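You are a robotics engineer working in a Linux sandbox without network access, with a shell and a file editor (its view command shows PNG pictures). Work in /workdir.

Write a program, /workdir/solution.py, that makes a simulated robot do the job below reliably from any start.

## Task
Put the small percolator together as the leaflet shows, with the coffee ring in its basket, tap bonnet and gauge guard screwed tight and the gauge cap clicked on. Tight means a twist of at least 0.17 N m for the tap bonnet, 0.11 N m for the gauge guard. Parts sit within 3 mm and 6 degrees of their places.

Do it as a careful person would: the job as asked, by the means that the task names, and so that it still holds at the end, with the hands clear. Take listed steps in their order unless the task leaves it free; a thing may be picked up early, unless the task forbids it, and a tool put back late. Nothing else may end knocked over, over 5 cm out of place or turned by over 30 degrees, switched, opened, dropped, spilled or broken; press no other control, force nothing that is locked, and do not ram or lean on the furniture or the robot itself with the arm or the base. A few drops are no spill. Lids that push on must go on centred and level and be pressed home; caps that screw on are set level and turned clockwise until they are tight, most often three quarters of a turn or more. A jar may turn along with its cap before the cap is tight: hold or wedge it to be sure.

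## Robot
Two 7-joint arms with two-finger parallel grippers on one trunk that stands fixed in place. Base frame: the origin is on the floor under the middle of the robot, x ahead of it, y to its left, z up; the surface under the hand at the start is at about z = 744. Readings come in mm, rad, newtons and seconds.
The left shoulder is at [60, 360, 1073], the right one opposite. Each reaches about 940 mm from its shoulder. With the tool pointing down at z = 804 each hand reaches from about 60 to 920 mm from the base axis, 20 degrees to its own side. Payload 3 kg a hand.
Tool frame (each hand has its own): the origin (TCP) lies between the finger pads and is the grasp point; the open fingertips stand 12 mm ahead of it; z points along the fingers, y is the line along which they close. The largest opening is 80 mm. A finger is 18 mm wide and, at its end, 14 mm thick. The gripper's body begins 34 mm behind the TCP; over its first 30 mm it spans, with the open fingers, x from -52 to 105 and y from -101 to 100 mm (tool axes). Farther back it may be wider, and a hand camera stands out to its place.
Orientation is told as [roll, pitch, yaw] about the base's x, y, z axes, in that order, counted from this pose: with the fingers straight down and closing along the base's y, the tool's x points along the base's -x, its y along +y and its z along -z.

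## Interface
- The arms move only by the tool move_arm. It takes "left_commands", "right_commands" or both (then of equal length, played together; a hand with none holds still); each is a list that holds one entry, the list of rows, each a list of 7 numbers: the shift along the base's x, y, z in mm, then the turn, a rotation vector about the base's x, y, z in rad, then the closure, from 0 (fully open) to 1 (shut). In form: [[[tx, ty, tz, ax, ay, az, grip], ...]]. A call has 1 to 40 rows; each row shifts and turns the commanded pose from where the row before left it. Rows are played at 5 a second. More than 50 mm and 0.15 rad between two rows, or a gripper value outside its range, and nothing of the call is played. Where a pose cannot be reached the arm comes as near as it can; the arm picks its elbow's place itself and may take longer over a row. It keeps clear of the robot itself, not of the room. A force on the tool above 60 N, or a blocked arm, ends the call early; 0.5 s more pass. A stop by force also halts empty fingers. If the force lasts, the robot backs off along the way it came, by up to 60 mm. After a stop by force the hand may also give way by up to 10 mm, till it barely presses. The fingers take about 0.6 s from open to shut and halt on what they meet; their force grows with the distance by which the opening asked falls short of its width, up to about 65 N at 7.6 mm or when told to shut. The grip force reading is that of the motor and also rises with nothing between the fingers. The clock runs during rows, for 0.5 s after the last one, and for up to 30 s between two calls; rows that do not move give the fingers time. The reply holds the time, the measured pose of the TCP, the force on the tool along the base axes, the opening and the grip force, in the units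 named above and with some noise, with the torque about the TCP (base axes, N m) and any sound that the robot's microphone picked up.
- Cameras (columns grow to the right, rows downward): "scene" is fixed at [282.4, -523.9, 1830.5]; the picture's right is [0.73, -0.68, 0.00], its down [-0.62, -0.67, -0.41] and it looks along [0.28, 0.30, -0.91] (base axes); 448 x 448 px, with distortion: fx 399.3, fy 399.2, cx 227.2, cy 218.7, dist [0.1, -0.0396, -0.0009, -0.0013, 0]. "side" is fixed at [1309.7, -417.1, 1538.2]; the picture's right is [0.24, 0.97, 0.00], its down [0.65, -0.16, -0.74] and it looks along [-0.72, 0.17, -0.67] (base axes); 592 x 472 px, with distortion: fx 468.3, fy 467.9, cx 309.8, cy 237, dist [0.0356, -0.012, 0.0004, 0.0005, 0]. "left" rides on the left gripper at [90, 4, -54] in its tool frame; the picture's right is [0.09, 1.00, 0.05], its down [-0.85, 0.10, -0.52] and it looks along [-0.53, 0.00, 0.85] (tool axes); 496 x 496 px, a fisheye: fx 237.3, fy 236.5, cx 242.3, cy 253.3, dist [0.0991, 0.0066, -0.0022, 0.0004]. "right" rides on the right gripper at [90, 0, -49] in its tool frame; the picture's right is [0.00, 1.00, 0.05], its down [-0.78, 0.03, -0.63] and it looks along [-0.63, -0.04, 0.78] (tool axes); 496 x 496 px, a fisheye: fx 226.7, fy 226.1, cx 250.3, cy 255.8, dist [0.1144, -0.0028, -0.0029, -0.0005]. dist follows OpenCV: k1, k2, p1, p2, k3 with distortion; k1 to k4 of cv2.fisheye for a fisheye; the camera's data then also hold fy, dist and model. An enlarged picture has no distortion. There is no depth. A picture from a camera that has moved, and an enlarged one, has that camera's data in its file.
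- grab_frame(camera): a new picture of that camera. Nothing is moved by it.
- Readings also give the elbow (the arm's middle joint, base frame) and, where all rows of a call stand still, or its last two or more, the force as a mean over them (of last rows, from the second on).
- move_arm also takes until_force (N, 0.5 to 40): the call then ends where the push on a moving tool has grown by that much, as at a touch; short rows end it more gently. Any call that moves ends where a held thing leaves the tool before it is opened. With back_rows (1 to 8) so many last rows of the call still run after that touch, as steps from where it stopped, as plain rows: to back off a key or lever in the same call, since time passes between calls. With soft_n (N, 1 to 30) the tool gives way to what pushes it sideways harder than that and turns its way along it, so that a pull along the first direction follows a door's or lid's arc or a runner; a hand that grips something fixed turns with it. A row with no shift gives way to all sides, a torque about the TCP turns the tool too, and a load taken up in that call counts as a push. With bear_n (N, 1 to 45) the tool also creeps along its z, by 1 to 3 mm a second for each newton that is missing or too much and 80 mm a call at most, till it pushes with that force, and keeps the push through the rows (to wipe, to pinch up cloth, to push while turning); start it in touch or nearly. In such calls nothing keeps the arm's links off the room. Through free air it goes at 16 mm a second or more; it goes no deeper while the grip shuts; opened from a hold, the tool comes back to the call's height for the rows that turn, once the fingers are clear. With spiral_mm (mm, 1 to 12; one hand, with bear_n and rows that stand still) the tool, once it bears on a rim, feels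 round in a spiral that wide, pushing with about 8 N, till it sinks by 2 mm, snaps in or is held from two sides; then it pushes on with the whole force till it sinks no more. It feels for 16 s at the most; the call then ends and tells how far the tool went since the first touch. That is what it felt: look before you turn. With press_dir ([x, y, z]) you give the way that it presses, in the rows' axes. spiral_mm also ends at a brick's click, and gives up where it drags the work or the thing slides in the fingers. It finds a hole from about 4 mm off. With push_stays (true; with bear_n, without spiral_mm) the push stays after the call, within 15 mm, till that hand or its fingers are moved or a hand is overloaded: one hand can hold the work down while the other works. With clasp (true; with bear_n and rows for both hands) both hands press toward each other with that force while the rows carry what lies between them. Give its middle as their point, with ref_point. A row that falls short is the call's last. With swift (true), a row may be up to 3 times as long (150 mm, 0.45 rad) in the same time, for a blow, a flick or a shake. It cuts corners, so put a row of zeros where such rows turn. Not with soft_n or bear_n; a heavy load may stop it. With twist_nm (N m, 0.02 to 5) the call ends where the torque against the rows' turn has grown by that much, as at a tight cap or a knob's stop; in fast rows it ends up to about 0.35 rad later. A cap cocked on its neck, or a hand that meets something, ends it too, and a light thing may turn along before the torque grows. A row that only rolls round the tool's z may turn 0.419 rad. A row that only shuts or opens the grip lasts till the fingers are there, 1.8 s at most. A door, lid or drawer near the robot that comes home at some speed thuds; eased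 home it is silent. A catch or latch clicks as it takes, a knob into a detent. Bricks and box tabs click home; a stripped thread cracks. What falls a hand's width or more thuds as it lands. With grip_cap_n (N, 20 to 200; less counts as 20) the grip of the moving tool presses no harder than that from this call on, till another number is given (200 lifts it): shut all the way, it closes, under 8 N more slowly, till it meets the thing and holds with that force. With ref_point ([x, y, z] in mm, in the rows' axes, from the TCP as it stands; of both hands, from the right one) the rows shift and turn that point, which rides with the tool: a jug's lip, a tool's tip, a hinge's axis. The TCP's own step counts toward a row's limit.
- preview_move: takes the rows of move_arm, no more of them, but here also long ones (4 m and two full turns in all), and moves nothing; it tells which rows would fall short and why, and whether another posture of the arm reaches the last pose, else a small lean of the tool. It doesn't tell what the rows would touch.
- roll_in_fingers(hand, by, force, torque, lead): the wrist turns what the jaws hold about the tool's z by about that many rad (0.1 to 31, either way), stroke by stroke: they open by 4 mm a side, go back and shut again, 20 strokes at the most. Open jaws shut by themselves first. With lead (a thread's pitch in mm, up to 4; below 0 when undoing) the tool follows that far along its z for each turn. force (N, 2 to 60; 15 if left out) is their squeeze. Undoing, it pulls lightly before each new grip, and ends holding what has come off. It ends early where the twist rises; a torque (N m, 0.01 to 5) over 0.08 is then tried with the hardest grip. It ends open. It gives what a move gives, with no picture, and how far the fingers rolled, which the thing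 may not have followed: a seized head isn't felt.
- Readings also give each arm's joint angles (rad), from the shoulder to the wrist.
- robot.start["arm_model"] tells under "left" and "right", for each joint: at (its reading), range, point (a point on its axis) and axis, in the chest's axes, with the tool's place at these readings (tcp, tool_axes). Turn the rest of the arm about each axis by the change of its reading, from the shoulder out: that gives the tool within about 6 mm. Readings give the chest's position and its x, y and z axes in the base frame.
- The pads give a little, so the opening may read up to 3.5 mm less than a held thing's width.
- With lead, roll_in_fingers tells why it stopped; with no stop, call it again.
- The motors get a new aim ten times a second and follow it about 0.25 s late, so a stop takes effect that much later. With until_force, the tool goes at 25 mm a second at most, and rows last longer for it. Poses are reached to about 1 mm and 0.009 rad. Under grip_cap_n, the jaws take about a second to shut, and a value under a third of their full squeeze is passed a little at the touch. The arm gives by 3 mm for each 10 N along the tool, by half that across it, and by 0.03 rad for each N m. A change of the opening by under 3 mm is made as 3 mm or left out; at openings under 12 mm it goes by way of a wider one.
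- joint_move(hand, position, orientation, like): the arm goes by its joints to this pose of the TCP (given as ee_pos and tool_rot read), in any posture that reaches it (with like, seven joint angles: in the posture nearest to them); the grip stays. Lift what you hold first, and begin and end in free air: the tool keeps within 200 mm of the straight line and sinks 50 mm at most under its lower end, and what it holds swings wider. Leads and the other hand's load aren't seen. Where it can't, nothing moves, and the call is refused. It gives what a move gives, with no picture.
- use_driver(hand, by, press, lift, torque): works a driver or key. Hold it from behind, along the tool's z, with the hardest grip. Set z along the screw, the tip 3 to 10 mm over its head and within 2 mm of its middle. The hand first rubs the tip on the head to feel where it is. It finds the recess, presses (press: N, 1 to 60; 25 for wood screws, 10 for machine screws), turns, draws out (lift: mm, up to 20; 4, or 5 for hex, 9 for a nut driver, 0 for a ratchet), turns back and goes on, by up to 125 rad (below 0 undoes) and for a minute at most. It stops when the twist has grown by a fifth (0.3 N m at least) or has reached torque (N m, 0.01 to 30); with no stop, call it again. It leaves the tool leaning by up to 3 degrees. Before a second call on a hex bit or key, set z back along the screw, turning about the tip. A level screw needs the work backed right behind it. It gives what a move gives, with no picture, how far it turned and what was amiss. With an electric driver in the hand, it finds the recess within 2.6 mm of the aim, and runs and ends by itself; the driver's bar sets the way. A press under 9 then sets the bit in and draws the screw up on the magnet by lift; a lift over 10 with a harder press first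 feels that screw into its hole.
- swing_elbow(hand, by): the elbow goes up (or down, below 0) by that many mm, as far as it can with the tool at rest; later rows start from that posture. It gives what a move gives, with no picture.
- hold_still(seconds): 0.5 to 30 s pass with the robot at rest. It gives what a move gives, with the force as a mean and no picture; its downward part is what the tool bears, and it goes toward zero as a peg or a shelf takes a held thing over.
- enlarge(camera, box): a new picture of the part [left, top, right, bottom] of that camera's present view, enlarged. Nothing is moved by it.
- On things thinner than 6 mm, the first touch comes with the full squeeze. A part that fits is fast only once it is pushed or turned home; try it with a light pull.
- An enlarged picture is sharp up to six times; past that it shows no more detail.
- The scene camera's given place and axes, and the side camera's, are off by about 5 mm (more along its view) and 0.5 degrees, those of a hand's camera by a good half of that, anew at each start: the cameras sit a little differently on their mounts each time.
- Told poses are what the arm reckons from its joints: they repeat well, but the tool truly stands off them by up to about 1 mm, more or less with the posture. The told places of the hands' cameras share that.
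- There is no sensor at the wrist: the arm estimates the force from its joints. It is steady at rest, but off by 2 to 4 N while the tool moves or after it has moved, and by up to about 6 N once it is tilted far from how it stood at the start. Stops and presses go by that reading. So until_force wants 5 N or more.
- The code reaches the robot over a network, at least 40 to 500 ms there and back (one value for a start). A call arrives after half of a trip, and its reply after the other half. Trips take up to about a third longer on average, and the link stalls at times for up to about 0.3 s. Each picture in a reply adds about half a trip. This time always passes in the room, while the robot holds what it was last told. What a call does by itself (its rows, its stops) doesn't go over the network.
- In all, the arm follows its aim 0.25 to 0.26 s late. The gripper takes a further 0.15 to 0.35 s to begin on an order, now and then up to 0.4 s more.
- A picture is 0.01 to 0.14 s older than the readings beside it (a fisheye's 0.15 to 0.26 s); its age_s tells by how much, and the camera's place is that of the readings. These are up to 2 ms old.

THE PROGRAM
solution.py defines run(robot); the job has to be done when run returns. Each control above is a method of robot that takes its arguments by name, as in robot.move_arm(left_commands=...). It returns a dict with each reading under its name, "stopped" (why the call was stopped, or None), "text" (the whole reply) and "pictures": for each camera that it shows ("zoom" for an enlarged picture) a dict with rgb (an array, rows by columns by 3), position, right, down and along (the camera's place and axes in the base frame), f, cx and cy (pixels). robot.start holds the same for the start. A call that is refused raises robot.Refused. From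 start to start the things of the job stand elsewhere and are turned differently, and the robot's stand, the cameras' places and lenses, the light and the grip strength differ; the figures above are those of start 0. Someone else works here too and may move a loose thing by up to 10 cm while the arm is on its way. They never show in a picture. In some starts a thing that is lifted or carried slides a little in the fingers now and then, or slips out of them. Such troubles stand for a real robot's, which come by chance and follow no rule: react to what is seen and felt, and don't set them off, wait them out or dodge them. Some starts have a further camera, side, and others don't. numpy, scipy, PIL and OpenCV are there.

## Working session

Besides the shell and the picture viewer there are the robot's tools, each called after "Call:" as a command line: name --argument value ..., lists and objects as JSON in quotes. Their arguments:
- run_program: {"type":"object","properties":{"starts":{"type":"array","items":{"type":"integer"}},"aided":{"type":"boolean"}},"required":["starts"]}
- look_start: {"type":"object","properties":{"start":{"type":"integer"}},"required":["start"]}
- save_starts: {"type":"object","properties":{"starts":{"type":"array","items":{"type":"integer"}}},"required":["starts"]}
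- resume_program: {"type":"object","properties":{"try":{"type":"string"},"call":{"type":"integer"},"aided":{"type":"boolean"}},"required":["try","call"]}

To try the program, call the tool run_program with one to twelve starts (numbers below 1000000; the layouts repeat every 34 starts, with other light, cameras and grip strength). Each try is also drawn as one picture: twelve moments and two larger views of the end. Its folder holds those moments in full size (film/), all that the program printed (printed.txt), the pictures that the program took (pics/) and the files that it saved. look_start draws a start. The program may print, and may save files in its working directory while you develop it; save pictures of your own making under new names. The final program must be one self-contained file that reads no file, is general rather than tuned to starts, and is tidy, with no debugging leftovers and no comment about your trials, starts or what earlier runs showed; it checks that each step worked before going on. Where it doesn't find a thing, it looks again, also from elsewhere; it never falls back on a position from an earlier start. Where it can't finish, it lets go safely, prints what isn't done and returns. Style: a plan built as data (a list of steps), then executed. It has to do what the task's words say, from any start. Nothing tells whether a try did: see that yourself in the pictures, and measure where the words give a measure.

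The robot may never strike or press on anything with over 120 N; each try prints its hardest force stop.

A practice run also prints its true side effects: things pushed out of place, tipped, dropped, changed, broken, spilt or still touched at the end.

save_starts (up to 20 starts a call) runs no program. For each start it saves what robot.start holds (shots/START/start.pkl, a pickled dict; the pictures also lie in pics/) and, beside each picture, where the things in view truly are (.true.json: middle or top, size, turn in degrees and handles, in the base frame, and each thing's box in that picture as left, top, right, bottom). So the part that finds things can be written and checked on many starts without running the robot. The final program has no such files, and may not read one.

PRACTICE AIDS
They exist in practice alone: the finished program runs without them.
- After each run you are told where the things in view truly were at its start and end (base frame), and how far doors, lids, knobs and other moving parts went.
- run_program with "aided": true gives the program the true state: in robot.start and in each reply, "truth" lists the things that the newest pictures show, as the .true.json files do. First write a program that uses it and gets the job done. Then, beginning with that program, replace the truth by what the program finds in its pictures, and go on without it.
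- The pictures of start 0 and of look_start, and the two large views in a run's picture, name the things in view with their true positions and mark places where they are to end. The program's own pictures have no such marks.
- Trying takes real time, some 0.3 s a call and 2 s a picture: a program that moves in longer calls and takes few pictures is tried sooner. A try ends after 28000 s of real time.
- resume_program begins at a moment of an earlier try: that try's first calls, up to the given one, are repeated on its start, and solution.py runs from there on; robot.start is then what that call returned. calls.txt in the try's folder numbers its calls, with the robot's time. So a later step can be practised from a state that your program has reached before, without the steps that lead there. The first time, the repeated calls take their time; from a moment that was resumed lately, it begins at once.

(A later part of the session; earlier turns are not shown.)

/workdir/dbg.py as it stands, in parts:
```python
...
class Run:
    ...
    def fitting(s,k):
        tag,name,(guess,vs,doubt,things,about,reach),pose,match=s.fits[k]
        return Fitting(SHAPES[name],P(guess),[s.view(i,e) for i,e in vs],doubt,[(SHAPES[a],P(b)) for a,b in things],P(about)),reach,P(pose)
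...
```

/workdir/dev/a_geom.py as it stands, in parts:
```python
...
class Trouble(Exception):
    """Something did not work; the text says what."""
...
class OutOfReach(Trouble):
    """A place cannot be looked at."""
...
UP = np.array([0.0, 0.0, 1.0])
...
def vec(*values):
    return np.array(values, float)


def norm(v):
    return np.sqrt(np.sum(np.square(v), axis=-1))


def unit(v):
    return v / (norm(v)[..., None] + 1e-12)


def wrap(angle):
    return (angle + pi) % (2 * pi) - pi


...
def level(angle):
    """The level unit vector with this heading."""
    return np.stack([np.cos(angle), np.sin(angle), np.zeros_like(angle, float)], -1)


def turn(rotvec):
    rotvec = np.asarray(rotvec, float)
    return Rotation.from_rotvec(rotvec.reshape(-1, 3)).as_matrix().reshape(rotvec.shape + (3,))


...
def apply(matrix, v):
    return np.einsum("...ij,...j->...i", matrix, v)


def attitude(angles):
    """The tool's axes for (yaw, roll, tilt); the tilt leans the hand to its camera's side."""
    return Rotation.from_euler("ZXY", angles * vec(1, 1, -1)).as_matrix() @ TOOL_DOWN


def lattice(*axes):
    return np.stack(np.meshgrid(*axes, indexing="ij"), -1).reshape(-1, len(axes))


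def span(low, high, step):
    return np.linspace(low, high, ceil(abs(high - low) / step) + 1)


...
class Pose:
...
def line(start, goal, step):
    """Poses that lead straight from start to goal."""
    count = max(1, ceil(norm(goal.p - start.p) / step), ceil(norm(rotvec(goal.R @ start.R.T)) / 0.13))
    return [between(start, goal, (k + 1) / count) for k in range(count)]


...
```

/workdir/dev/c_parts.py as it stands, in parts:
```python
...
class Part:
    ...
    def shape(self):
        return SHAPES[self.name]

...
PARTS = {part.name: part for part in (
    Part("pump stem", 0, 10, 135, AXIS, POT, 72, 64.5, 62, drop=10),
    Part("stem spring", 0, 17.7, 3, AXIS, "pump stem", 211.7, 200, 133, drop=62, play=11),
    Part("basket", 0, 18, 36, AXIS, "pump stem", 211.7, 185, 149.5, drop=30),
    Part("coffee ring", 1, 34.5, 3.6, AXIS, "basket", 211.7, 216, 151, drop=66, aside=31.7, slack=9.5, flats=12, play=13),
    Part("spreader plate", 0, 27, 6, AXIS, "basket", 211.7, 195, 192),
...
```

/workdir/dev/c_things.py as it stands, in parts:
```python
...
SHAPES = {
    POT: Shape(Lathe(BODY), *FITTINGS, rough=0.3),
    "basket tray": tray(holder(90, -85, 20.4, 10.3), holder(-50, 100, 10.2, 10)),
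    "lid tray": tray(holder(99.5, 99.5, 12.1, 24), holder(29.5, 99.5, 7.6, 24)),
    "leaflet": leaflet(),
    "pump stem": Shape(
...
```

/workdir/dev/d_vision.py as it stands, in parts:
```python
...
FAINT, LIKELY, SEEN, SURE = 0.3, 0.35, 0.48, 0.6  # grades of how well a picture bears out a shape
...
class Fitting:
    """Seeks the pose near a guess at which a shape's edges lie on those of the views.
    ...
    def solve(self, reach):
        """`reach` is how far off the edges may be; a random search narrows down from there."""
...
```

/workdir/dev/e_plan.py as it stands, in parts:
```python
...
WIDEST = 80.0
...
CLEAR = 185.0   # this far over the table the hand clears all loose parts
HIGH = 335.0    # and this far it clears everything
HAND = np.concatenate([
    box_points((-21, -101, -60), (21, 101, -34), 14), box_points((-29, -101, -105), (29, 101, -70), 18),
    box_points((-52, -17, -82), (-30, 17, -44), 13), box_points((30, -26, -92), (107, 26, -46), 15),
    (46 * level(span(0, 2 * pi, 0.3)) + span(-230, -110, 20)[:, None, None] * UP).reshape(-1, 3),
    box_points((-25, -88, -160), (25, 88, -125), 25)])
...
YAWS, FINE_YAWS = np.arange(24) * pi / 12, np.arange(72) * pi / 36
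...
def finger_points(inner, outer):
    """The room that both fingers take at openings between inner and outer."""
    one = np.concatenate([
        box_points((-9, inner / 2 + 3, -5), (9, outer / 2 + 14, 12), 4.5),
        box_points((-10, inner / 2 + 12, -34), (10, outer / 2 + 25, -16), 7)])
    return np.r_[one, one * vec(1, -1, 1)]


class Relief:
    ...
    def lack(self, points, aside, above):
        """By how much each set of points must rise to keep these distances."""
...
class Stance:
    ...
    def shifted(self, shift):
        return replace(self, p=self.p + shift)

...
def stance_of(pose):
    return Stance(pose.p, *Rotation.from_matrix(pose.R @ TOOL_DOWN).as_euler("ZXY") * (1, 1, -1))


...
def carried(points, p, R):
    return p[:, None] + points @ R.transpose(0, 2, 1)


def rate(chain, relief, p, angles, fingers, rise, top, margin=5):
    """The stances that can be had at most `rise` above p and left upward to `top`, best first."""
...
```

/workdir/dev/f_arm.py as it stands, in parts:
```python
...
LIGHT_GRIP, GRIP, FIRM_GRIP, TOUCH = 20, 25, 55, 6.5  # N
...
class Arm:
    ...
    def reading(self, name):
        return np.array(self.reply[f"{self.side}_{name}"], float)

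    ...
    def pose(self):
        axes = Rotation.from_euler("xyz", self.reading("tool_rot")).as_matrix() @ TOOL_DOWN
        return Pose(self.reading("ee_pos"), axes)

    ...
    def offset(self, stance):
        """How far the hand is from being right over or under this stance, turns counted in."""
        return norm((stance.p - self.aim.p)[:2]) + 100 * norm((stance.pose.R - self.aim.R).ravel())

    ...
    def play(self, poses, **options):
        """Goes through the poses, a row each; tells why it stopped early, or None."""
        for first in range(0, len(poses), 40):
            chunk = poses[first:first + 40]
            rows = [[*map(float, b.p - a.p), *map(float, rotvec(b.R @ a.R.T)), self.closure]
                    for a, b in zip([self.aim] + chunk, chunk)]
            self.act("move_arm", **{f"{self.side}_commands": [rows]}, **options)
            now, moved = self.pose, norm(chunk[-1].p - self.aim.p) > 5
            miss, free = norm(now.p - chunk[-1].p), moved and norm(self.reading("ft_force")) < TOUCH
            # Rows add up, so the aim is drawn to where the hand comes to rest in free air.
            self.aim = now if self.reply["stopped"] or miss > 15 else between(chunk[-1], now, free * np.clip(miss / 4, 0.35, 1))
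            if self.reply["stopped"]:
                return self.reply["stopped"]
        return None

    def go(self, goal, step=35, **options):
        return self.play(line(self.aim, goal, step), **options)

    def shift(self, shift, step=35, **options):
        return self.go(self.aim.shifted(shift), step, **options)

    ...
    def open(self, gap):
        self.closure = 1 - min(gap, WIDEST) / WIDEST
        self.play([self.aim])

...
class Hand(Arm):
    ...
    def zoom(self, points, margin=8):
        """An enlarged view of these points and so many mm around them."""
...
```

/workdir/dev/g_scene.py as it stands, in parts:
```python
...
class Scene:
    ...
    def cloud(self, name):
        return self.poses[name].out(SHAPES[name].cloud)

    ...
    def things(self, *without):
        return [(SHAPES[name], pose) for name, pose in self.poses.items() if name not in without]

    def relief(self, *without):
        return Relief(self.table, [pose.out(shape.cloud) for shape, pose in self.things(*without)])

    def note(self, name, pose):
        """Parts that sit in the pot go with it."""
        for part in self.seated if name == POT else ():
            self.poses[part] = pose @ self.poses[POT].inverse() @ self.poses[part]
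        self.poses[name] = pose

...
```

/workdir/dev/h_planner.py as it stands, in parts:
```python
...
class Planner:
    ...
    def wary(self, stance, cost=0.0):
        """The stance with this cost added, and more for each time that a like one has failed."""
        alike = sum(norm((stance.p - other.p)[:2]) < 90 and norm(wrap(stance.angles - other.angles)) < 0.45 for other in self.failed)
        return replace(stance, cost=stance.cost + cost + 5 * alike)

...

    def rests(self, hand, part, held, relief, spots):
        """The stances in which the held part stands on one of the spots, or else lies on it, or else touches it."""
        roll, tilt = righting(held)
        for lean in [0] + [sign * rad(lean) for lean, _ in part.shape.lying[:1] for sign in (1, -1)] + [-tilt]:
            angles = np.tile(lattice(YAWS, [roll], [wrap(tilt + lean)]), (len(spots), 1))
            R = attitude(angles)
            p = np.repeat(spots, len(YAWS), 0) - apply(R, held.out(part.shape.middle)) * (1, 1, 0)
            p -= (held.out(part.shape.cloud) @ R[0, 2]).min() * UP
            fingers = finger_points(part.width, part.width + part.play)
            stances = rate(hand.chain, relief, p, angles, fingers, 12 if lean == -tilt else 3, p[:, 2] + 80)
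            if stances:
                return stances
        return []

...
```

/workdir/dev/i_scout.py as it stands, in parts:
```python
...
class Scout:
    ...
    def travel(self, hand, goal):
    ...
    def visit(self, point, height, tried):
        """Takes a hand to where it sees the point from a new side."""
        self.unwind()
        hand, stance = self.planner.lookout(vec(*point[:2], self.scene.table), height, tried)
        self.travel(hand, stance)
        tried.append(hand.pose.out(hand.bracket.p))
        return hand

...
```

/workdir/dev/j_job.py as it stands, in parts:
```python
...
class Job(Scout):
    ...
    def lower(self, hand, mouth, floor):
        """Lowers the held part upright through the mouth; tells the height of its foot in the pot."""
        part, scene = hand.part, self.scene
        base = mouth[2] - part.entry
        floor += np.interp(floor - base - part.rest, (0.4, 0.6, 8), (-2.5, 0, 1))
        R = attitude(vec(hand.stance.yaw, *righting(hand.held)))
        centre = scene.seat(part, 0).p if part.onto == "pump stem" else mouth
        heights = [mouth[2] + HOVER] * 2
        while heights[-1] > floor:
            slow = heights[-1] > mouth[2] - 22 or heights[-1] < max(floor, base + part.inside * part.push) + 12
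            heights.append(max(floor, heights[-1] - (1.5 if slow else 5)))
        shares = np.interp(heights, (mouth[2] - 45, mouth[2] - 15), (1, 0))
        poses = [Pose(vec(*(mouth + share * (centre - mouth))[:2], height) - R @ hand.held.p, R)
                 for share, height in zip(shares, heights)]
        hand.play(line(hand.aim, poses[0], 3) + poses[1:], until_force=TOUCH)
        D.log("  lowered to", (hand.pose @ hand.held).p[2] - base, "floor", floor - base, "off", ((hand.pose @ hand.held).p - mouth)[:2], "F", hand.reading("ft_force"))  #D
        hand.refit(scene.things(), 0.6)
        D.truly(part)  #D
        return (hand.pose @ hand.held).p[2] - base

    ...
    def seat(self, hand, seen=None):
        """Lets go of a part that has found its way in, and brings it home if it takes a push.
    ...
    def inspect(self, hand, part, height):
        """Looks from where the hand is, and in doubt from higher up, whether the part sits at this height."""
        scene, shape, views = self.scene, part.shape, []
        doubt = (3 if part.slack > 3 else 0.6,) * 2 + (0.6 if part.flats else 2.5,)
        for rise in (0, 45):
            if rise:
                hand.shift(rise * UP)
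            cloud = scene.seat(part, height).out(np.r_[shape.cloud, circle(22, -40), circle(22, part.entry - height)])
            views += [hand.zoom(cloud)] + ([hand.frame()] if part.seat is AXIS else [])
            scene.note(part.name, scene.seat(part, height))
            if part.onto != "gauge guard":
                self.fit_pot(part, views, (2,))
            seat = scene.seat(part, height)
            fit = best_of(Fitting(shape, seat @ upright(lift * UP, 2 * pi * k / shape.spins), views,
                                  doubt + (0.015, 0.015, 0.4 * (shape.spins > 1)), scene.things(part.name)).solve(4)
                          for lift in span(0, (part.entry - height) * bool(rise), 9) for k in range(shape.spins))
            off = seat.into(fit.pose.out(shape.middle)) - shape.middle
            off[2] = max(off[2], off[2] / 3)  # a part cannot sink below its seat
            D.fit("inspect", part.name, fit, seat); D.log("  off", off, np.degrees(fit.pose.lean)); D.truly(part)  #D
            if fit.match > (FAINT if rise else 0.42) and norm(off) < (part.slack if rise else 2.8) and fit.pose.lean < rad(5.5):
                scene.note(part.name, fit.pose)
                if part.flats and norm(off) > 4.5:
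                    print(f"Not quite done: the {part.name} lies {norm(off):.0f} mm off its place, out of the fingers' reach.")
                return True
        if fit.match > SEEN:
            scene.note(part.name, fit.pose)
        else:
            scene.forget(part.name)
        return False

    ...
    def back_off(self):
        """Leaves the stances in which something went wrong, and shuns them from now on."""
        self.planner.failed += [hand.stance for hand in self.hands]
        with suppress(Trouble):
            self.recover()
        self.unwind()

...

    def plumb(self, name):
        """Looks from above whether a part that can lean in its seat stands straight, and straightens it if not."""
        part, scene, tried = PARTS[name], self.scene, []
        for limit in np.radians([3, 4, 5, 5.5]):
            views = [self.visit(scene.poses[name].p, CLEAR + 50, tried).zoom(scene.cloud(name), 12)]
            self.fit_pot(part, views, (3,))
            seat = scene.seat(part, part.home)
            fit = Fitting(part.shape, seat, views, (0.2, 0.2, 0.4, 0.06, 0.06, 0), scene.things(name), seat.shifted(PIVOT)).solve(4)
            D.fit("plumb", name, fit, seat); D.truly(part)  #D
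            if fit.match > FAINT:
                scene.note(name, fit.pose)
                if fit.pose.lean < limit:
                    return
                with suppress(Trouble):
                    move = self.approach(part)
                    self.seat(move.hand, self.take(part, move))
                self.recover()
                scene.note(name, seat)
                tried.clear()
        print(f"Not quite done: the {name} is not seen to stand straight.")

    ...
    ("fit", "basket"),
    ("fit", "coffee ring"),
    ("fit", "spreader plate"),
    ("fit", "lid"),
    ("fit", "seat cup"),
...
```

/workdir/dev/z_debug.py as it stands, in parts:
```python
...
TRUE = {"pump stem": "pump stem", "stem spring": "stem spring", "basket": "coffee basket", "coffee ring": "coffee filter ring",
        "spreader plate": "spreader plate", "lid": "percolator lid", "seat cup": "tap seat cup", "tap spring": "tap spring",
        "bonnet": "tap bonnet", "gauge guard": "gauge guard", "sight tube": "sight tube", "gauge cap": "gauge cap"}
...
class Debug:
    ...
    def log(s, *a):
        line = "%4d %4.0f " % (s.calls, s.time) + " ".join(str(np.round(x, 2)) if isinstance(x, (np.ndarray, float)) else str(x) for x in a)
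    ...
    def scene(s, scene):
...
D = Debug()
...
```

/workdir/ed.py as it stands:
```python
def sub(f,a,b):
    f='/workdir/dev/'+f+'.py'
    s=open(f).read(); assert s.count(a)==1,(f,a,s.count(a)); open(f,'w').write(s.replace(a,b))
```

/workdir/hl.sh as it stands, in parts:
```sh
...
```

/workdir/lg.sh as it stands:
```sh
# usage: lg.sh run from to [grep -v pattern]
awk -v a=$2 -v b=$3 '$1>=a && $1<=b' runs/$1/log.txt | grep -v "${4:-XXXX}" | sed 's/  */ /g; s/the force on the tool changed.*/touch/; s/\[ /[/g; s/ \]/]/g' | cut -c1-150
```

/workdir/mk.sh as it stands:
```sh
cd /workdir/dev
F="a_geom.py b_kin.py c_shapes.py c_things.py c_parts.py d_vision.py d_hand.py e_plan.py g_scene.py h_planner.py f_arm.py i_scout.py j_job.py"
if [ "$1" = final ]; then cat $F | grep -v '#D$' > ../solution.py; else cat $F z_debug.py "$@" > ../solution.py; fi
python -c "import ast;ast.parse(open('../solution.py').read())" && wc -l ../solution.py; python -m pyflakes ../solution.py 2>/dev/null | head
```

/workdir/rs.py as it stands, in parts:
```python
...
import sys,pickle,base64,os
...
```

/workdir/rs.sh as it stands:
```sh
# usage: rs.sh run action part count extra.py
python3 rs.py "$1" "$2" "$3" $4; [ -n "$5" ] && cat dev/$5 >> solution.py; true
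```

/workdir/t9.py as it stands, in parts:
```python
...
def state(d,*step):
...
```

View /workdir/v/dbg.png

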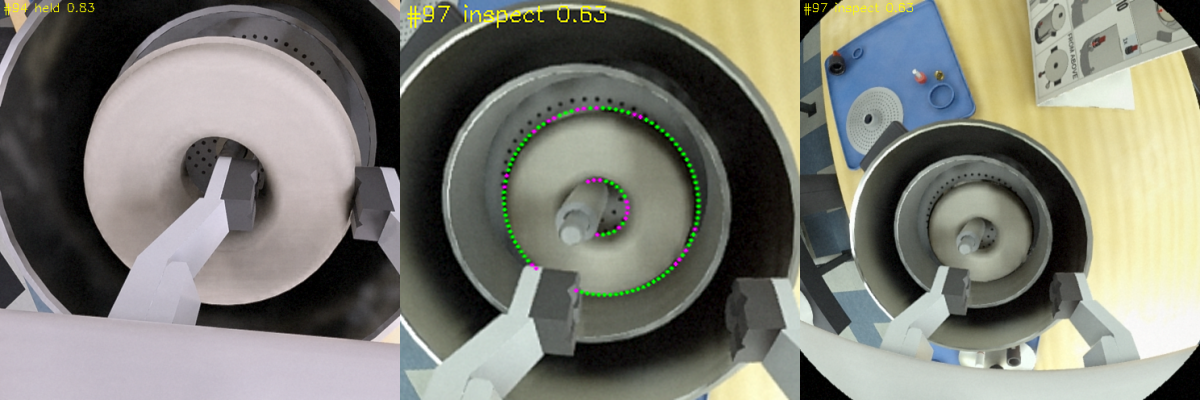

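```bash
cd /workdir && cat > t53.py <<'E'
from t9 import *
sc,H,PL=state('059_start145','fit','spreader plate')
ring=sc.poses['coffee ring']; relief=sc.relief('coffee ring'); c=sc.poses['basket'].p*(1,1,0)+(sc.table+169.3)*UP
print(ring.p-c)
ang=lattice([0],np.radians(np.arange(0,26,2)),np.radians(np.arange(-24,25,4)))
R=attitude(ang); tips=np.array([(x,y,12) for x in (-8.8,8.8) for y in (-54,-40,40,54)])
out=[]
fp=finger_points(80,80)
for r in (26,30,34,38,42):
  best=[]
  for b in np.radians(np.arange(0,360,10)):
    low=(tips@R.transpose(0,2,1)); k=low[...,2].argmin(1); low=low[np.arange(len(R)),k]
    low[:,0]*=1
    p=c+r*level(b)-low
    hand=carried(HAND,p,R); f=carried(fp,p,R)
    m=np.full(len(R),-9.)
    for a in (2,4,6):
        m=np.maximum(m,np.minimum(a,-np.maximum(relief.lack(hand,a,0),relief.lack(f,a,0))))
    best+=[(m[i],np.degrees(b),*np.degrees(ang[i,1:])) for i in range(len(R))]
  best.sort(reverse=True); print(r,[tuple(np.round(x,1).tolist()) for x in best[:9]])
E
export OMP_NUM_THREADS=1 OPENBLAS_NUM_THREADS=1; python3 t53.py
```

```text
[  1.31  -6.96 -18.41]
26 [(4.0, 10.0, 14.0, 4.0), (4.0, 10.0, 12.0, 4.0), (3.7, 150.0, 18.0, 0.0), (3.6, 10.0, 16.0, 4.0), (3.5, 150.0, 20.0, 0.0), (2.7, 20.0, 18.0, 4.0), (2.7, 160.0, 18.0, -4.0), (2.7, 150.0, 18.0, -4.0), (2.4, 160.0, 20.0, -4.0)]
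30 [(4.0, 150.0, 20.0, -4.0), (4.0, 150.0, 20.0, -8.0), (4.0, 20.0, 16.0, 4.0), (4.0, 20.0, 14.0, 4.0), (4.0, 20.0, 18.0, -8.0), (4.0, 20.0, 12.0, 4.0), (4.0, 10.0, 12.0, 4.0), (3.7, 150.0, 18.0, 0.0), (3.7, 140.0, 18.0, 0.0)]
34 [(6.0, 30.0, 18.0, 4.0), (5.9, 30.0, 16.0, 4.0), (5.3, 150.0, 20.0, -8.0), (5.0, 20.0, 14.0, 4.0), (4.9, 10.0, 12.0, -4.0), (4.4, 150.0, 20.0, -4.0), (4.0, 160.0, 20.0, -8.0), (4.0, 160.0, 20.0, -12.0), (4.0, 130.0, 18.0, 0.0)]
38 [(5.2, 20.0, 18.0, -4.0), (4.0, 160.0, 20.0, -12.0), (4.0, 160.0, 20.0, -16.0), (4.0, 150.0, 20.0, -4.0), (4.0, 150.0, 20.0, -8.0), (4.0, 150.0, 20.0, -12.0), (4.0, 150.0, 16.0, -4.0), (4.0, 140.0, 20.0, -8.0), (4.0, 140.0, 18.0, -8.0)]
42 [(6.0, 20.0, 18.0, 0.0), (6.0, 20.0, 16.0, 0.0), (5.6, 20.0, 16.0, -4.0), (4.0, 30.0, 18.0, -8.0), (4.0, 140.0, 18.0, 8.0), (4.0, 50.0, 24.0, -12.0), (4.0, 30.0, 18.0, -4.0), (4.0, 30.0, 16.0, -4.0), (4.0, 30.0, 16.0, -8.0)]
```

```bash
cd /workdir && python3 - <<'E'
from ed import sub
sub('h_planner','''    def rests(self, hand, part, held, relief, spots):''','''    def fingertip(self, part, shift):
        """A hand, and its stance with one fingertip on a ring in the pot halfway through sliding it by this shift.

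        It reaches that deep only wide open and rolled, with one end of its body in the pot."""
        relief, choices, top = self.scene.relief(part.name), [], self.scene.poses[part.name].p + part.shape.height * UP
        grid = lattice(FINE_YAWS, np.radians([-19, -17, -15, 15, 17, 19]), np.radians([-8, -4, 0, 4]), [30, 34, 38, 42])
        tips = apply(attitude(grid[:, :3]), 12 * UP - np.sign(grid[:, 1:2]) * vec(0, WIDEST / 2 + 12, 0))
        p = top + shift / 2 - grid[:, 3:] * unit(shift) - tips
        for hand in self.hands:
            stances = rate(hand.chain, relief, p, grid[:, :3], finger_points(WIDEST, WIDEST), 0, p[:, 2] + 80, 4)
            choices += [(hand, self.wary(stance, hand.offset(stance) / 300)) for stance in stances]
        if not choices:
            raise OutOfReach(f"no finger can reach the {part.name}")
        return min(choices, key=lambda choice: choice[1].cost)

    def rests(self, hand, part, held, relief, spots):''')
E
cat > t54.py <<'E'
from t9 import *
for d in ['059_start145','059_start141','054_start115','057_start134']:
    sc,H,PL=state(d,'fit','spreader plate'); part=PARTS['coffee ring']; b=sc.poses['basket'].p
    out=[]
    for a in np.arange(8)*pi/4:
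        sc.poses['coffee ring']=Pose(vec(*(b+5*level(a))[:2],sc.table+151)); t=time.time()
        try:
            h,s=PL.fingertip(part,-5*level(a)); rel=sc.relief('coffee ring'); hp=s.pose.out(HAND)[None]
            out.append('%s%s c%.0f %s'%(h.side[0],np.degrees(s.angles).round().astype(int),s.cost,[round(-rel.lack(hp,m,0)[0]) for m in (2,4,6)]))
        except Trouble as e: out.append('none')
    print(d,'%.1fs'%(time.time()-t),*out,sep='\n  ')
E
export OMP_NUM_THREADS=1 OPENBLAS_NUM_THREADS=1; python3 t54.py
```

```text
059_start145
  1.8s
  r[-25  15   0] c5 [9, 5, 5]
  r[ 65 -15   0] c5 [7, 7, 4]
  r[65 15  0] c5 [5, 5, 5]
  r[-65 -15   0] c5 [7, 7, 3]
  r[-35 -15   0] c5 [5, 5, 5]
  r[70 15  0] c5 [5, 5, 5]
  r[ 60 -15   0] c5 [5, 5, 5]
  r[-70  15   0] c5 [5, 5, 5]
059_start141
  1.8s
  r[ 25 -15   0] c5 [5, 5, 5]
  r[ 75 -15   0] c5 [5, 5, 5]
  r[70 15  0] c5 [7, 7, 7]
  r[105  15   0] c5 [5, 5, 5]
  r[-35 -15   0] c5 [5, 5, 5]
  r[75 15  0] c5 [5, 5, 5]
  r[ 65 -15   0] c5 [5, 5, 5]
  r[-20 -15   0] c5 [5, 5, 5]
054_start115
  1.9s
  r[ 15 -15   0] c5 [10, 5, 5]
  r[ 80 -15   0] c5 [8, 7, 4]
  r[70 15  0] c5 [10, 6, 5]
  r[95 15  0] c5 [8, 7, 3]
  r[-25 -15   0] c5 [7, 7, 7]
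  r[65 15  0] c5 [10, 7, 5]
  r[ 75 -15   0] c5 [10, 5, 5]
  r[110 -15  -4] c4 [9, 9, 8]
057_start134
  1.9s
  r[ 15 -15   0] c5 [8, 4, 4]
  r[ 60 -15   0] c5 [8, 6, 4]
  r[75 15  0] c5 [8, 8, 4]
  r[115  15   0] c5 [8, 8, 6]
  r[-20 -15   0] c5 [8, 8, 6]
  r[ 15 -17  -4] c4 [8, 8, 5]
  r[105  15   0] c5 [8, 4, 4]
  r[105 -15   0] c5 [6, 6, 6]
```

```bash
cd /workdir && cat > dev/x9.py <<'E'

def _run(robot):
    job = Job(D.wrap(robot)); scene = job.scene; part = PARTS["coffee ring"]
    def tr(): return [(D.T[TRUE[n]]["centre"], D.T[TRUE[n]]["tilt"]) for n in ("coffee ring", "basket", "pump stem")]
    shift = (scene.poses["basket"].p - scene.poses[part.name].p) * (1, 1, 0)
    hand, stance = job.planner.fingertip(part, shift)
    hand.open(WIDEST); job.travel(hand, stance.shifted(60 * UP)); hand.go(stance.shifted(6 * UP).pose, 4, until_force=TOUCH)
    for z in span(2.4, -3.6, 0.6):
        view = hand.zoom(scene.cloud("basket"))
        for n in ("basket", part.name):
            fit = Fitting(SHAPES[n], scene.poses[n], [view], (2, 2, .5, .015, .015, 0), scene.things(n)).solve(4); D.fit("see", n, fit, scene.poses[n]); scene.note(n, fit.pose)
        shift = (scene.poses["basket"].p - scene.poses[part.name].p) * (1, 1, 0)
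        D.log("Z", z, "shift", shift, tr())
        if norm(shift) < 1.5: break
        a, b = stance.shifted(z * UP - shift / 2).pose, stance.shifted(z * UP + shift / 2).pose
        hand.play(line(hand.aim, a.shifted(4 * UP), 3) + line(a.shifted(4 * UP), a, 1.3) + [a] + line(a, b, 1), until_force=TOUCH)
        hand.zoom(scene.cloud("basket")); D.log("   at", hand.pose.p - b.p, "F", hand.reading("ft_force"), tr())
        hand.go(stance.shifted(6 * UP + shift / 2).pose, 2)
E
sh rs.sh 059_start145 fit "spreader" 1 x9.py
```

```text
2467 ../solution.py
call 162
```

Call:
resume_program --try "059_start145" --call 159 --aided true

```text
start 145: the program ran to its end; ended at 266 s after 28 calls; force stops 0; side effects: none; picture: runs/063_start145/film.png
truly, at the start (base frame, mm): pump stem middle [731.0, -142.0, 813.0], turned -84.0 degrees; stem spring middle [673.0, -162.0, 746.0], turned -134.0 degrees; coffee basket middle [698.0, -6.0, 762.0], turned 90.0 degrees; coffee filter ring middle [507.0, -521.0, 747.0], turned -29.0 degrees; spreader plate middle [590.0, -106.0, 746.0], turned 1.0 degrees; percolator lid middle [563.0, -682.0, 761.0], turned 36.0 degrees; tap seat cup middle [714.0, -93.0, 757.0], turned 5.0 degrees; tap spring middle [745.0, -106.0, 745.0], turned 47.0 degrees; sight tube middle [605.0, -552.0, 801.0], turned -123.0 degrees; tap bonnet middle [568.0, 66.0, 754.0], turned 86.0 degrees; gauge guard middle [657.0, -565.0, 800.0], turned 162.0 degrees; gauge cap middle [410.0, -647.0, 750.0], turned 82.0 degrees; basket tray middle [652.0, -47.0, 740.0], turned -97.0 degrees; small percolator middle [692.0, -357.0, 846.0], turned -73.0 degrees
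truly, at the end (base frame, mm): pump stem middle [718.0, -348.0, 871.0], turned -85.0 degrees; stem spring middle [718.0, -348.0, 875.0], turned -124.0 degrees; coffee basket middle [718.0, -348.0, 907.0], turned 82.0 degrees; coffee filter ring middle [719.0, -349.0, 895.0], turned -7.0 degrees; spreader plate middle [590.0, -106.0, 746.0], turned 1.0 degrees; percolator lid middle [563.0, -682.0, 761.0], turned 36.0 degrees; tap seat cup middle [714.0, -93.0, 757.0], turned 5.0 degrees; tap spring middle [745.0, -106.0, 745.0], turned 47.0 degrees; sight tube middle [605.0, -552.0, 801.0], turned -123.0 degrees; tap bonnet middle [568.0, 66.0, 754.0], turned 86.0 degrees; gauge guard middle [657.0, -565.0, 800.0], turned 162.0 degrees; gauge cap middle [410.0, -647.0, 750.0], turned 82.0 degrees; small percolator middle [692.0, -357.0, 846.0], turned -73.0 degrees; lid tray middle [547.0, -608.0, 746.0], turned -121.0 degrees; basket tray middle [652.0, -47.0, 740.0], turned -97.0 degrees; percolator leaflet middle [1044.0, -85.0, 866.0], turned -115.0 degrees
```

```bash
cd /workdir && sh lg.sh 063_start145 0 999 | sed 's/\.0,/,/g; s/\.0\]/]/g'
```

```text
 163 229 travel right [771.1 -394.19 987.5] [-100. 15. 0.]
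 166 234 see basket m 0.66 s 0.63 d [0.2 -0.3 -0.6] lean 0.4 err [0.1 -0.7 1.7] #0
 166 234 see coffee ring m 0.59 s 0.74 d [0. -0.8 1.1] lean 0.8 err [-0.9 -2. -0.7] #1
 166 234 Z 2.4 shift [-1.03 7.41 -0.] [([720, -355, 895], 0), ([718, -349, 907], 0), ([718, -349, 871], 0)]
 168 238 at [0.22 0.58 -0.3] F [-0.7 0.7 1.2] [([720, -355, 895], 0), ([718, -349, 907], 0), ([718, -349, 871], 0)]
 170 240 see basket m 0.67 s 0.64 d [-0.2 -0.2 -0.2] lean 0.5 err [-0.2 -0.9 1.4] #2
 170 240 see coffee ring m 0.61 s 0.74 d [-0.2 0.2 0.1] lean 1.3 err [-1.1 -1.8 -0.7] #3
 170 240 Z 1.8 shift [-1.05 7.07 -0.] [([720, -355, 895], 0), ([718, -349, 907], 0), ([718, -349, 871], 0)]
 172 245 at [0.63 0.15 -0.2] F [0.2 -0.3 3.4] [([719, -349, 895], 1), ([718, -348, 907], 1), ([718, -348, 871], 1)]
 174 246 see basket m 0.68 s 0.64 d [0.1 0.3 -0.2] lean 0.4 err [-0.1 -1.6 1.3] #4
 174 246 see coffee ring m 0.45 s 0.78 d [-0.7 3.8 -0.4] lean 2.3 err [-0.7 -3. -1.1] #5
 174 246 Z 1.2 shift [-0.16 3.4 -0.] [([719, -350, 895], 0), ([718, -348, 907], 0), ([718, -349, 871], 0)]
 176 250 at [0.48 -0.31 0.9] F [0.3 -0.4 4.9] [([719, -347, 895], 0), ([718, -346, 907], 0), ([718, -347, 871], 1)]
 178 252 see basket m 0.67 s 0.63 d [0.1 0.6 0.] lean 0.4 err [-0.1 -1.1 1.3] #6
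 178 252 see coffee ring m 0.55 s 0.77 d [0.4 2.4 0.1] lean 2.1 err [-0.3 -1.7 -1.] #7
 178 252 Z 0.6 shift [-0.55 1.64 -0.] [([719, -349, 895], 0), ([718, -348, 907], 0), ([718, -348, 871], 0)]
 180 254 at [-0.02 -0.34 1.] F [1.7 -0.1 5.] [([719, -348, 895], 1), ([718, -347, 907], 1), ([718, -348, 871], 1)]
 182 256 see basket m 0.66 s 0.65 d [-0. 0.1 0.] lean 0.4 err [-0.1 -1. 1.3] #8
 182 256 see coffee ring m 0.60 s 0.78 d [-0.2 0.1 0.1] lean 2.1 err [-0.5 -1.6 -0.9] #9
 182 256 Z 0.0 shift [-0.37 1.71 -0.] [([719, -349, 895], 0), ([718, -348, 907], 0), ([718, -348, 871], 0)]
 184 259 at [0.49 -0.67 1.4] F [-0.7 -0.5 5.7] [([719, -348, 895], 1), ([718, -347, 907], 1), ([718, -348, 871], 0)]
 186 261 see basket m 0.68 s 0.64 d [0.2 0.3 -0.1] lean 0.3 err [0.1 -0.8 1.2] #10
 186 261 see coffee ring m 0.58 s 0.78 d [0.2 0.4 -0.] lean 2.0 err [-0.3 -1.2 -0.9] #11
 186 261 Z -0.6 shift [-0.36 1.62 -0.] [([719, -349, 895], 0), ([718, -348, 907], 0), ([718, -348, 871], 0)]
 188 264 at [0.38 -0.22 1.8] F [0.9 -1.9 5.4] [([719, -348, 895], 1), ([718, -348, 907], 1), ([718, -348, 871], 0)]
 190 265 see basket m 0.66 s 0.65 d [-0.1 -0.2 0.1] lean 0.3 err [-0. -1. 1.4] #12
 190 265 see coffee ring m 0.61 s 0.79 d [-0.2 -0.1 0.1] lean 2.0 err [-0.5 -1.3 -0.8] #13
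 190 265 Z -1.2 shift [-0.38 1.43 -0.] [([719, -349, 895], 0), ([718, -348, 907], 0), ([718, -348, 871], 0)]
 190 265 END
```

```bash
cd /workdir && cat > t55.py <<'E'
from t9 import *
E={}
for d in sorted(glob.glob('runs/04[78]_*')+glob.glob('runs/05[1479]_*')):
    try: r=Run(d); k=[i for i,f in enumerate(r.fits) if f[:2]==('inspect','coffee ring')][-1]
    except Exception: continue
    F,reach,p=r.fitting(k); T=F.views[0].truth
    if 'coffee ring' not in T or 'basket' not in T: continue
    true=(T['coffee ring'].p-T['basket'].p)[:2]; th=F.things; B=SHAPES['basket']; b=[q for s,q in th if s is B][0]; rest=[x for x in th if x[0] is not B]
    R=turn(stance_of(F.views[0].tool).yaw*UP)[:2,:2]
    for tag,V in (('zoom',F.views[:1]),('both',F.views)):
        fb=Fitting(B,b,V,(1.5,1.5,1,.005,.005,0),rest+[(F.shape,p)]).solve(3)
        g=Pose(vec(*p.p[:2],fb.pose.p[2]+1.5))
        fr=Fitting(F.shape,g,V,(3,3,.2,.003,.003,0),rest+[(B,fb.pose)]).solve(5)
        E.setdefault(tag,[]).append([*(((fr.pose.p-fb.pose.p)[:2]-true)@R),norm(true),norm((fr.pose.p-fb.pose.p)[:2]),fr.match,fb.match])
for t,e in E.items():
    e=np.array(e); print(t,len(e),'mean',e.mean(0),'sd',e.std(0),'min',e.min(0)); print(' '.join('%.1f/%.1f'%(a,b) for a,b in sorted(e[:,2:4].tolist())))
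E
export OMP_NUM_THREADS=1 OPENBLAS_NUM_THREADS=1; python3 t55.py
```

```text
zoom 37 mean [ 0.24 -0.17  1.57  1.32  0.69  0.73] sd [0.41 0.36 1.15 1.13 0.05 0.07] min [-0.41 -0.82  0.    0.14  0.57  0.59]
0.0/0.1 0.0/0.2 0.0/0.4 0.0/0.6 1.0/0.3 1.0/0.5 1.0/0.5 1.0/0.6 1.0/0.6 1.0/0.6 1.0/0.6 1.0/0.7 1.0/0.7 1.0/0.9 1.0/1.1 1.0/1.2 1.0/1.2 1.0/1.2 1.4/0.8 1.4/1.0 1.4/1.0 1.4/1.1 1.4/1.4 1.4/1.6 2.0/1.3 2.0/1.5 2.2/1.5 2.2/1.6 2.2/1.7 2.2/1.7 2.2/2.0 2.2/2.1 2.2/2.1 2.8/2.4 3.2/2.6 3.6/2.8 6.3/6.8
both 37 mean [ 0.25 -0.16  1.57  1.32  0.64  0.68] sd [0.41 0.37 1.15 1.15 0.04 0.05] min [-0.43 -0.84  0.    0.05  0.56  0.54]
0.0/0.1 0.0/0.1 0.0/0.4 0.0/0.5 1.0/0.3 1.0/0.5 1.0/0.5 1.0/0.6 1.0/0.6 1.0/0.6 1.0/0.7 1.0/0.7 1.0/0.7 1.0/0.9 1.0/1.1 1.0/1.2 1.0/1.2 1.0/1.3 1.4/0.6 1.4/1.0 1.4/1.0 1.4/1.1 1.4/1.4 1.4/1.7 2.0/1.3 2.0/1.5 2.2/1.4 2.2/1.7 2.2/1.7 2.2/1.8 2.2/2.0 2.2/2.1 2.2/2.1 2.8/2.4 3.2/2.6 3.6/2.7 6.3/6.9
```

```bash
cd /workdir && python3 - <<'E'
from ed import sub
sub('h_planner','''        relief, choices, top = self.scene.relief(part.name), [], self.scene.poses[part.name].p + part.shape.height * UP
''','''        relief, choices = self.scene.relief(part.name), []
        top = vec(*self.scene.poses[part.name].p[:2], self.scene.seat(part, part.home + part.shape.height).p[2])
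''')
sub('h_planner','''12 * UP - np.sign(grid[:, 1:2]) * vec(0, WIDEST / 2 + 12, 0))''','''12.5 * UP - np.sign(grid[:, 1:2]) * vec(0, WIDEST / 2 + 14, 0))''')
sub('j_job','''                if part.flats and norm(off) > 4.5:
                    print(f"Not quite done: the {part.name} lies {norm(off):.0f} mm off its place, out of the fingers' reach.")
''','')
sub('j_job','''    def plumb(self, name):''','''    def stray(self, hand, part):
        """Looks for the shift that would bring a part to the middle of what it lies in."""
        scene, onto = self.scene, PARTS[part.onto]
        views = [hand.zoom(scene.cloud(onto.name))]
        under = Fitting(onto.shape, scene.poses[onto.name], views, (1.5, 1.5, 1, 0.005, 0.005, 0), scene.things(onto.name)).solve(3)
        guess = Pose(vec(*scene.poses[part.name].p[:2], under.pose.p[2] + part.home - onto.home))
        fit = Fitting(part.shape, guess, views, (3, 3, 0.2, 0.003, 0.003, 0), scene.things(part.name)).solve(7)
        D.fit("stray", part.name, fit, guess); D.log("  STRAY", (under.pose.p - fit.pose.p)[:2], under.match, *(D.T.get(TRUE[n], {}).get("centre") for n in (onto.name, part.name)))  #D
        if min(under.match, fit.match) < FAINT:
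            raise Trouble(f"the {part.name} is not seen in the {onto.name}")
        scene.note(part.name, fit.pose)
        return (under.pose.p - fit.pose.p) * (1, 1, 0)

    def brush(self, part, shift):
        """Strokes a fingertip over a ring, lower and lower till it comes along and lies in the middle; tells the hand."""
        (hand, stance), height = self.planner.fingertip(part, shift), 3.5
        hand.open(WIDEST)
        self.travel(hand, stance.shifted(65 * UP))
        for _ in range(14):
            start, end = (stance.shifted(sign * (shift + unit(shift)) / 2 + height * UP).pose for sign in (-1, 1))
            over = start.shifted(4 * UP)
            stopped = hand.play(line(hand.aim, over, 3) + line(over, start, 1.3) + [start] + line(start, end, 1), until_force=TOUCH)
            D.log("  brushed", height, hand.pose.p - end.p, hand.reading("ft_force"))  #D
            hand.shift(6 * UP, 3)
            before, shift = shift, self.stray(hand, part)
            if norm(shift) < 1.5:
                break
            height += 1 if stopped else -0.7 * (norm(before - shift) < 0.8)
        hand.shift(65 * UP, 8)
        return hand

    def slide(self, name):
        """Looks whether a ring has fallen into the middle, and slides it there if not."""
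        part, place, tried = PARTS[name], self.scene.poses[name].p, []
        hand = min(self.hands, key=lambda hand: norm(hand.aim.p - place))
        for limit in (2.2, 2.4, 2.8, 3.0):
            try:
                shift = self.stray(hand or self.visit(place, HIGH, tried), part)
                if norm(shift) < limit:
                    return
                hand = self.brush(part, shift)
            except Trouble:
                hand = None
                self.back_off()
        print(f"Not quite done: the {name} is not seen to lie in the middle.")

    def plumb(self, name):''')
sub('j_job','''    ("fit", "coffee ring"),
''','''    ("fit", "coffee ring"),
    ("slide", "coffee ring"),
''')
sub('j_job','''            views = [self.visit(scene.poses[name].p, CLEAR + 50, tried).zoom(scene.cloud(name), 12)]
''','''            try:
                views = [self.visit(scene.poses[name].p, CLEAR + 50, tried).zoom(scene.cloud(name), 12)]
            except Trouble:
                self.back_off()
                continue
''')
E
BACK=1 sh rs.sh 059_start145 fit "spreader" 2
```

```text
2517 ../solution.py
call 162
```

Call:
resume_program --try "059_start145" --call 162 --aided true

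```text
start 145: the program ran to its end; ended at 329 s after 57 calls; force stops 0; side effects: none; picture: runs/064_start145/film.png
truly, at the start (base frame, mm): pump stem middle [731.0, -142.0, 813.0], turned -84.0 degrees; stem spring middle [673.0, -162.0, 746.0], turned -134.0 degrees; coffee basket middle [698.0, -6.0, 762.0], turned 90.0 degrees; coffee filter ring middle [507.0, -521.0, 747.0], turned -29.0 degrees; spreader plate middle [590.0, -106.0, 746.0], turned 1.0 degrees; percolator lid middle [563.0, -682.0, 761.0], turned 36.0 degrees; tap seat cup middle [714.0, -93.0, 757.0], turned 5.0 degrees; tap spring middle [745.0, -106.0, 745.0], turned 47.0 degrees; sight tube middle [605.0, -552.0, 801.0], turned -123.0 degrees; tap bonnet middle [568.0, 66.0, 754.0], turned 86.0 degrees; gauge guard middle [657.0, -565.0, 800.0], turned 162.0 degrees; gauge cap middle [410.0, -647.0, 750.0], turned 82.0 degrees; basket tray middle [652.0, -47.0, 740.0], turned -97.0 degrees; small percolator middle [692.0, -357.0, 846.0], turned -73.0 degrees
truly, at the end (base frame, mm): pump stem middle [718.0, -349.0, 871.0], turned -85.0 degrees; coffee basket middle [718.0, -348.0, 907.0], turned 82.0 degrees; coffee filter ring middle [718.0, -348.0, 895.0], turned -8.0 degrees; spreader plate middle [718.0, -348.0, 934.0], turned 1.0 degrees; percolator lid middle [563.0, -682.0, 761.0], turned 36.0 degrees; tap seat cup middle [714.0, -93.0, 757.0], turned 5.0 degrees; tap spring middle [745.0, -106.0, 745.0], turned 47.0 degrees; sight tube middle [605.0, -552.0, 801.0], turned -123.0 degrees; tap bonnet middle [568.0, 66.0, 754.0], turned 86.0 degrees; gauge guard middle [657.0, -565.0, 800.0], turned 162.0 degrees; gauge cap middle [410.0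, -647.0, 750.0], turned 82.0 degrees; lid tray middle [547.0, -608.0, 746.0], turned -121.0 degrees
```

```bash
cd /workdir && sh lg.sh 064_start145 0 999 "refine\|tray\|held\| pot " | sed 's/\.0,/,/g; s/\.0\]/]/g' | head -30
```

```text
 162 0 STEP slide coffee ring
 163 0 STRAY [-1.37 6.75] 0.72 [718, -349, 907] [720, -355, 895]
 164 232 travel right [773.06 -386.12 994.17] [-95. 15. 0.]
 166 241 brushed 3.5 [-1.27 -0.14 -0.37] [0. 1.3 0.9]
 168 242 STRAY [-1.3 6.82] 0.68 [718, -349, 907] [720, -355, 895]
 169 247 brushed 2.8 [-0.51 0.93 0.13] [-1. 1.3 0.6]
 171 248 STRAY [-1.23 6.85] 0.69 [718, -349, 907] [720, -355, 895]
 172 252 brushed 2.1 [0.25 -0.09 -0.47] [0.2 1.5 1.6]
 174 253 STRAY [-1.2 6.93] 0.68 [718, -349, 907] [720, -355, 895]
 175 258 brushed 1.4 [0.13 0.37 0.13] [-0.1 0.5 1.]
 177 259 STRAY [-1.19 7.01] 0.74 [718, -349, 907] [720, -355, 895]
 178 264 brushed 0.7 [-0.78 -0.27 -0.17] [-0.4 -0.1 1.]
 180 265 STRAY [-1.26 6.98] 0.69 [718, -349, 907] [720, -355, 895]
 181 269 brushed -0.0 [-0.64 0.14 0.13] [-0.1 0.4 3.8]
 183 270 STRAY [-0.08 2.98] 0.71 [718, -349, 907] [718, -351, 895]
 184 274 brushed -0.0 [-0.7 0.83 0.53] [0.5 0.8 0.7]
 186 275 STRAY [0.03 2.91] 0.71 [718, -349, 907] [718, -351, 895]
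 187 279 brushed -0.7 [-0.07 -0.23 0.53] [0.4 -0.5 2.2]
 189 280 STRAY [0.13 0.42] 0.69 [718, -348, 907] [718, -348, 895]
 191 283 STRAY [-0.26 0.26] 0.67 [718, -348, 907] [718, -348, 895]
 191 283 STEP fit spreader plate
 191 283 plan right direct [15. 0. 0.] [15. 0. -0.] 3.61
 192 287 travel right [590.4 -106.67 918.26] [15. 0. 0.]
 194 292 suspect tap spring m 0.32 s 0.94 d [-3.3 -1.3 -0.1] lean 0.0 err [-2.5 -3.6 -1.4] #11
 195 292 examine tap spring m 0.72 s 0.94 d [-0.9 -0.1 -0.3] lean 0.0 err [-0.1 -2.3 -1.6] #12
 195 292 travel right [590.4 -106.67 813.26] [15. 0. 0.]
 197 295 suspect tap spring m 0.16 s 0.95 d [-0.1 0.2 0.] lean 0.0 err [-0.1 -2.1 -1.5] #14
 198 295 examine tap spring m 0.54 s 0.92 d [0.6 0.3 -0.1] lean 0.0 err [0.5 -2. -1.6] #15
 199 295 plan right direct [15. 0. 0.] [15. 0. -0.] 0.25
 201 300 at spreader plate m 0.67 s 1.00 d [0.2 0.2 0.4] lean 0.0 err [0.7 -0.9 -0.5] #17
```

```bash
cd /workdir && sh mk.sh > /dev/null; sh hl.sh runs/059_start140 | cut -c200-900; n=$(grep "STEP fit tap spring" runs/059_start140/log.txt | awk '{print $1}'); m=$(grep "STEP fit bonnet" runs/059_start140/log.txt | awk '{print $1}');  sh lg.sh 059_start140 $n $m "refine\|suspect\|tray\|examine\|travel\| pot percolator\|held\|touch\|BLOCKED\|onto" | cut -c1-110
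```

```text
ng BLOCKED 110.7] [402 tapspring BLOCKED 110.88] [411 tapspring BLOCKED 109.39] [420 tapspring BLOCKED 111.46] [429 tapspring BLOCKED 112.66] [430 tapspring TROUBLE the tap spring did not go in] HOLD left 51.38 g18:1 g32:1 g45:-1 
 321 468 plumb seat cup m 0.79 s 0.61 d [-0.1 -0.2 -0.2] lean 0.8 err [-0. -0.3 0.9] #192
 321 468 TRUE [1.26 0.42 74.] tilt 0 yaw 29.0 pot [744.52 -117.1 749.] -33.0
 321 468 STEP fit tap spring
 321 468 plan left RELAY [-15. 0. 0.] [-15. 0. 0.] 4.29
 330 497 plan left RELAY [-15. 0. 0.] [-15. 0. 0.] 0.57
 332 514 at tap spring m 0.75 s 1.00 d [-1. 0.1 1.6] lean 0.0 err [-1. 0.1 0.] #200
 333 516 shut gap 14.9 miss [-0.66 -0.08 0.]
 343 530 trails 0.82 tap spring m 0.05 s 1.00 d [1.1 5.4 0.2] lean 0.7 err [0.7 4.3 30.9] #204
 343 530 plan right direct [60. 0. 28.] [75. 0. 28.] 11.07
 354 547 plan right direct [60. 0. 28.] [75. 0. 28.] 7.43
 356 553 at tap spring m 0.86 s 0.93 d [-1. 0. 0.7] lean 0.2 err [-0.4 -0.2 -0.4] #216
 357 556 shut gap 14.4 miss [-0.7 -0.75 0.]
 374 574 > move_arm stopped in row 11 (right hand): touch
 374 574 lowered to 109.57 floor 98.07 off [0.29 -0.48] F [-0.2 0.4 3.2]
 375 574 TRUE [1.56 1.8 110.] tilt 1 yaw -124.0 pot [744.52 -117.1 749.] -33.0
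 383 583 > move_arm stopped in row 11 (right hand): touch
 383 583 lowered to 109.91 floor 98.1 off [0.03 0.35] F [0.1 -0.1 0.9]
 384 583 TRUE [2.1 0.96 110.] tilt 1 yaw -124.0 pot [744.52 -117.1 749.] -33.0
 392 591 > move_arm stopped in row 10 (right hand): touch
 392 591 lowered to 110.7 floor 98.07 off [0.02 -0.36] F [-0.4 -0.2 2.5]
 393 591 TRUE [-0.12 0.71 111.] tilt 1 yaw -125.0 pot [744.52 -117.1 749.] -33.0
 401 599 > move_arm stopped in row 10 (right hand): touch
 401 599 lowered to 110.86 floor 98.09 off [0.05 0.34] F [-0.2 1.2 2.7]
 402 599 TRUE [0.17 2.1 111.] tilt 1 yaw -125.0 pot [744.52 -117.1 749.] -33.0
 410 607 > move_arm stopped in row 12 (right hand): touch
 410 607 lowered to 109.35 floor 98.11 off [-0.06 0.12] F [-0.3 0. 0.1]
 411 607 TRUE [1.26 0.42 110.] tilt 1 yaw -124.0 pot [744.52 -117.1 749.] -33.0
 419 615 > move_arm stopped in row 11 (right hand): touch
 419 615 lowered to 111.46 floor 98.1 off [0.72 -0.39] F [0.5 0.2 2.]
 420 615 TRUE [3.24 2.89 111.] tilt 1 yaw -125.0 pot [744.52 -117.1 749.] -33.0
 428 624 > move_arm stopped in row 11 (right hand): touch
 428 624 lowered to 112.64 floor 98.1 off [0.23 0.04] F [-0.1 -0.9 2.1]
 429 624 TRUE [-1.8 -0.38 112.] tilt 1 yaw -125.0 pot [744.52 -117.1 749.] -33.0
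 430 625 TROUBLE the tap spring did not go in
 441 640 trails 0.79 tap spring m 0.39 s 1.00 d [-0.6 -3.3 4.7] lean 0.9 err [-1.4 -3. 33.4] #262
 441 640 plan right direct [30. 0. 28.] [30. -0. 28.] 9.16
 449 646 plan right direct [30. 0. 28.] [30. -0. 28.] 9.06
 451 652 at tap spring m 0.85 s 0.94 d [-1.2 0.1 0.8] lean 0.1 err [-0.9 0. -0.4] #270
 452 654 shut gap 14.0 miss [-1.48 -0.02 -0.]
 462 667 lowered to 97.37 floor 97.22 off [0.16 -0.65] F [0.9 0.5 2.4]
 463 667 TRUE [0.72 1.26 97.] tilt 1 yaw -156.0 pot [744.52 -117.1 749.] -33.0
 466 671 trails 0.61 tap spring m -0.03 s 1.00 d [-0.4 0.4 -0.] lean 0.1 err [-1.6 -0.2 35.] #278
 467 671 inspect tap spring m 0.57 s 0.56 d [0.8 -0.4 -0.8] lean 0.1 err [-0.4 -0.2 -0.6] #280
 467 671 off [-0.06 0.91 -0.25] 0.11
 467 671 TRUE [0.72 1.26 90.] tilt 0 yaw -156.0 pot [744.52 -117.1 749.] -33.0
 467 671 STEP fit bonnet
 467 671 plan left RELAY [-29. 0. 8.] [-75. 0. -3.] 4.14
```

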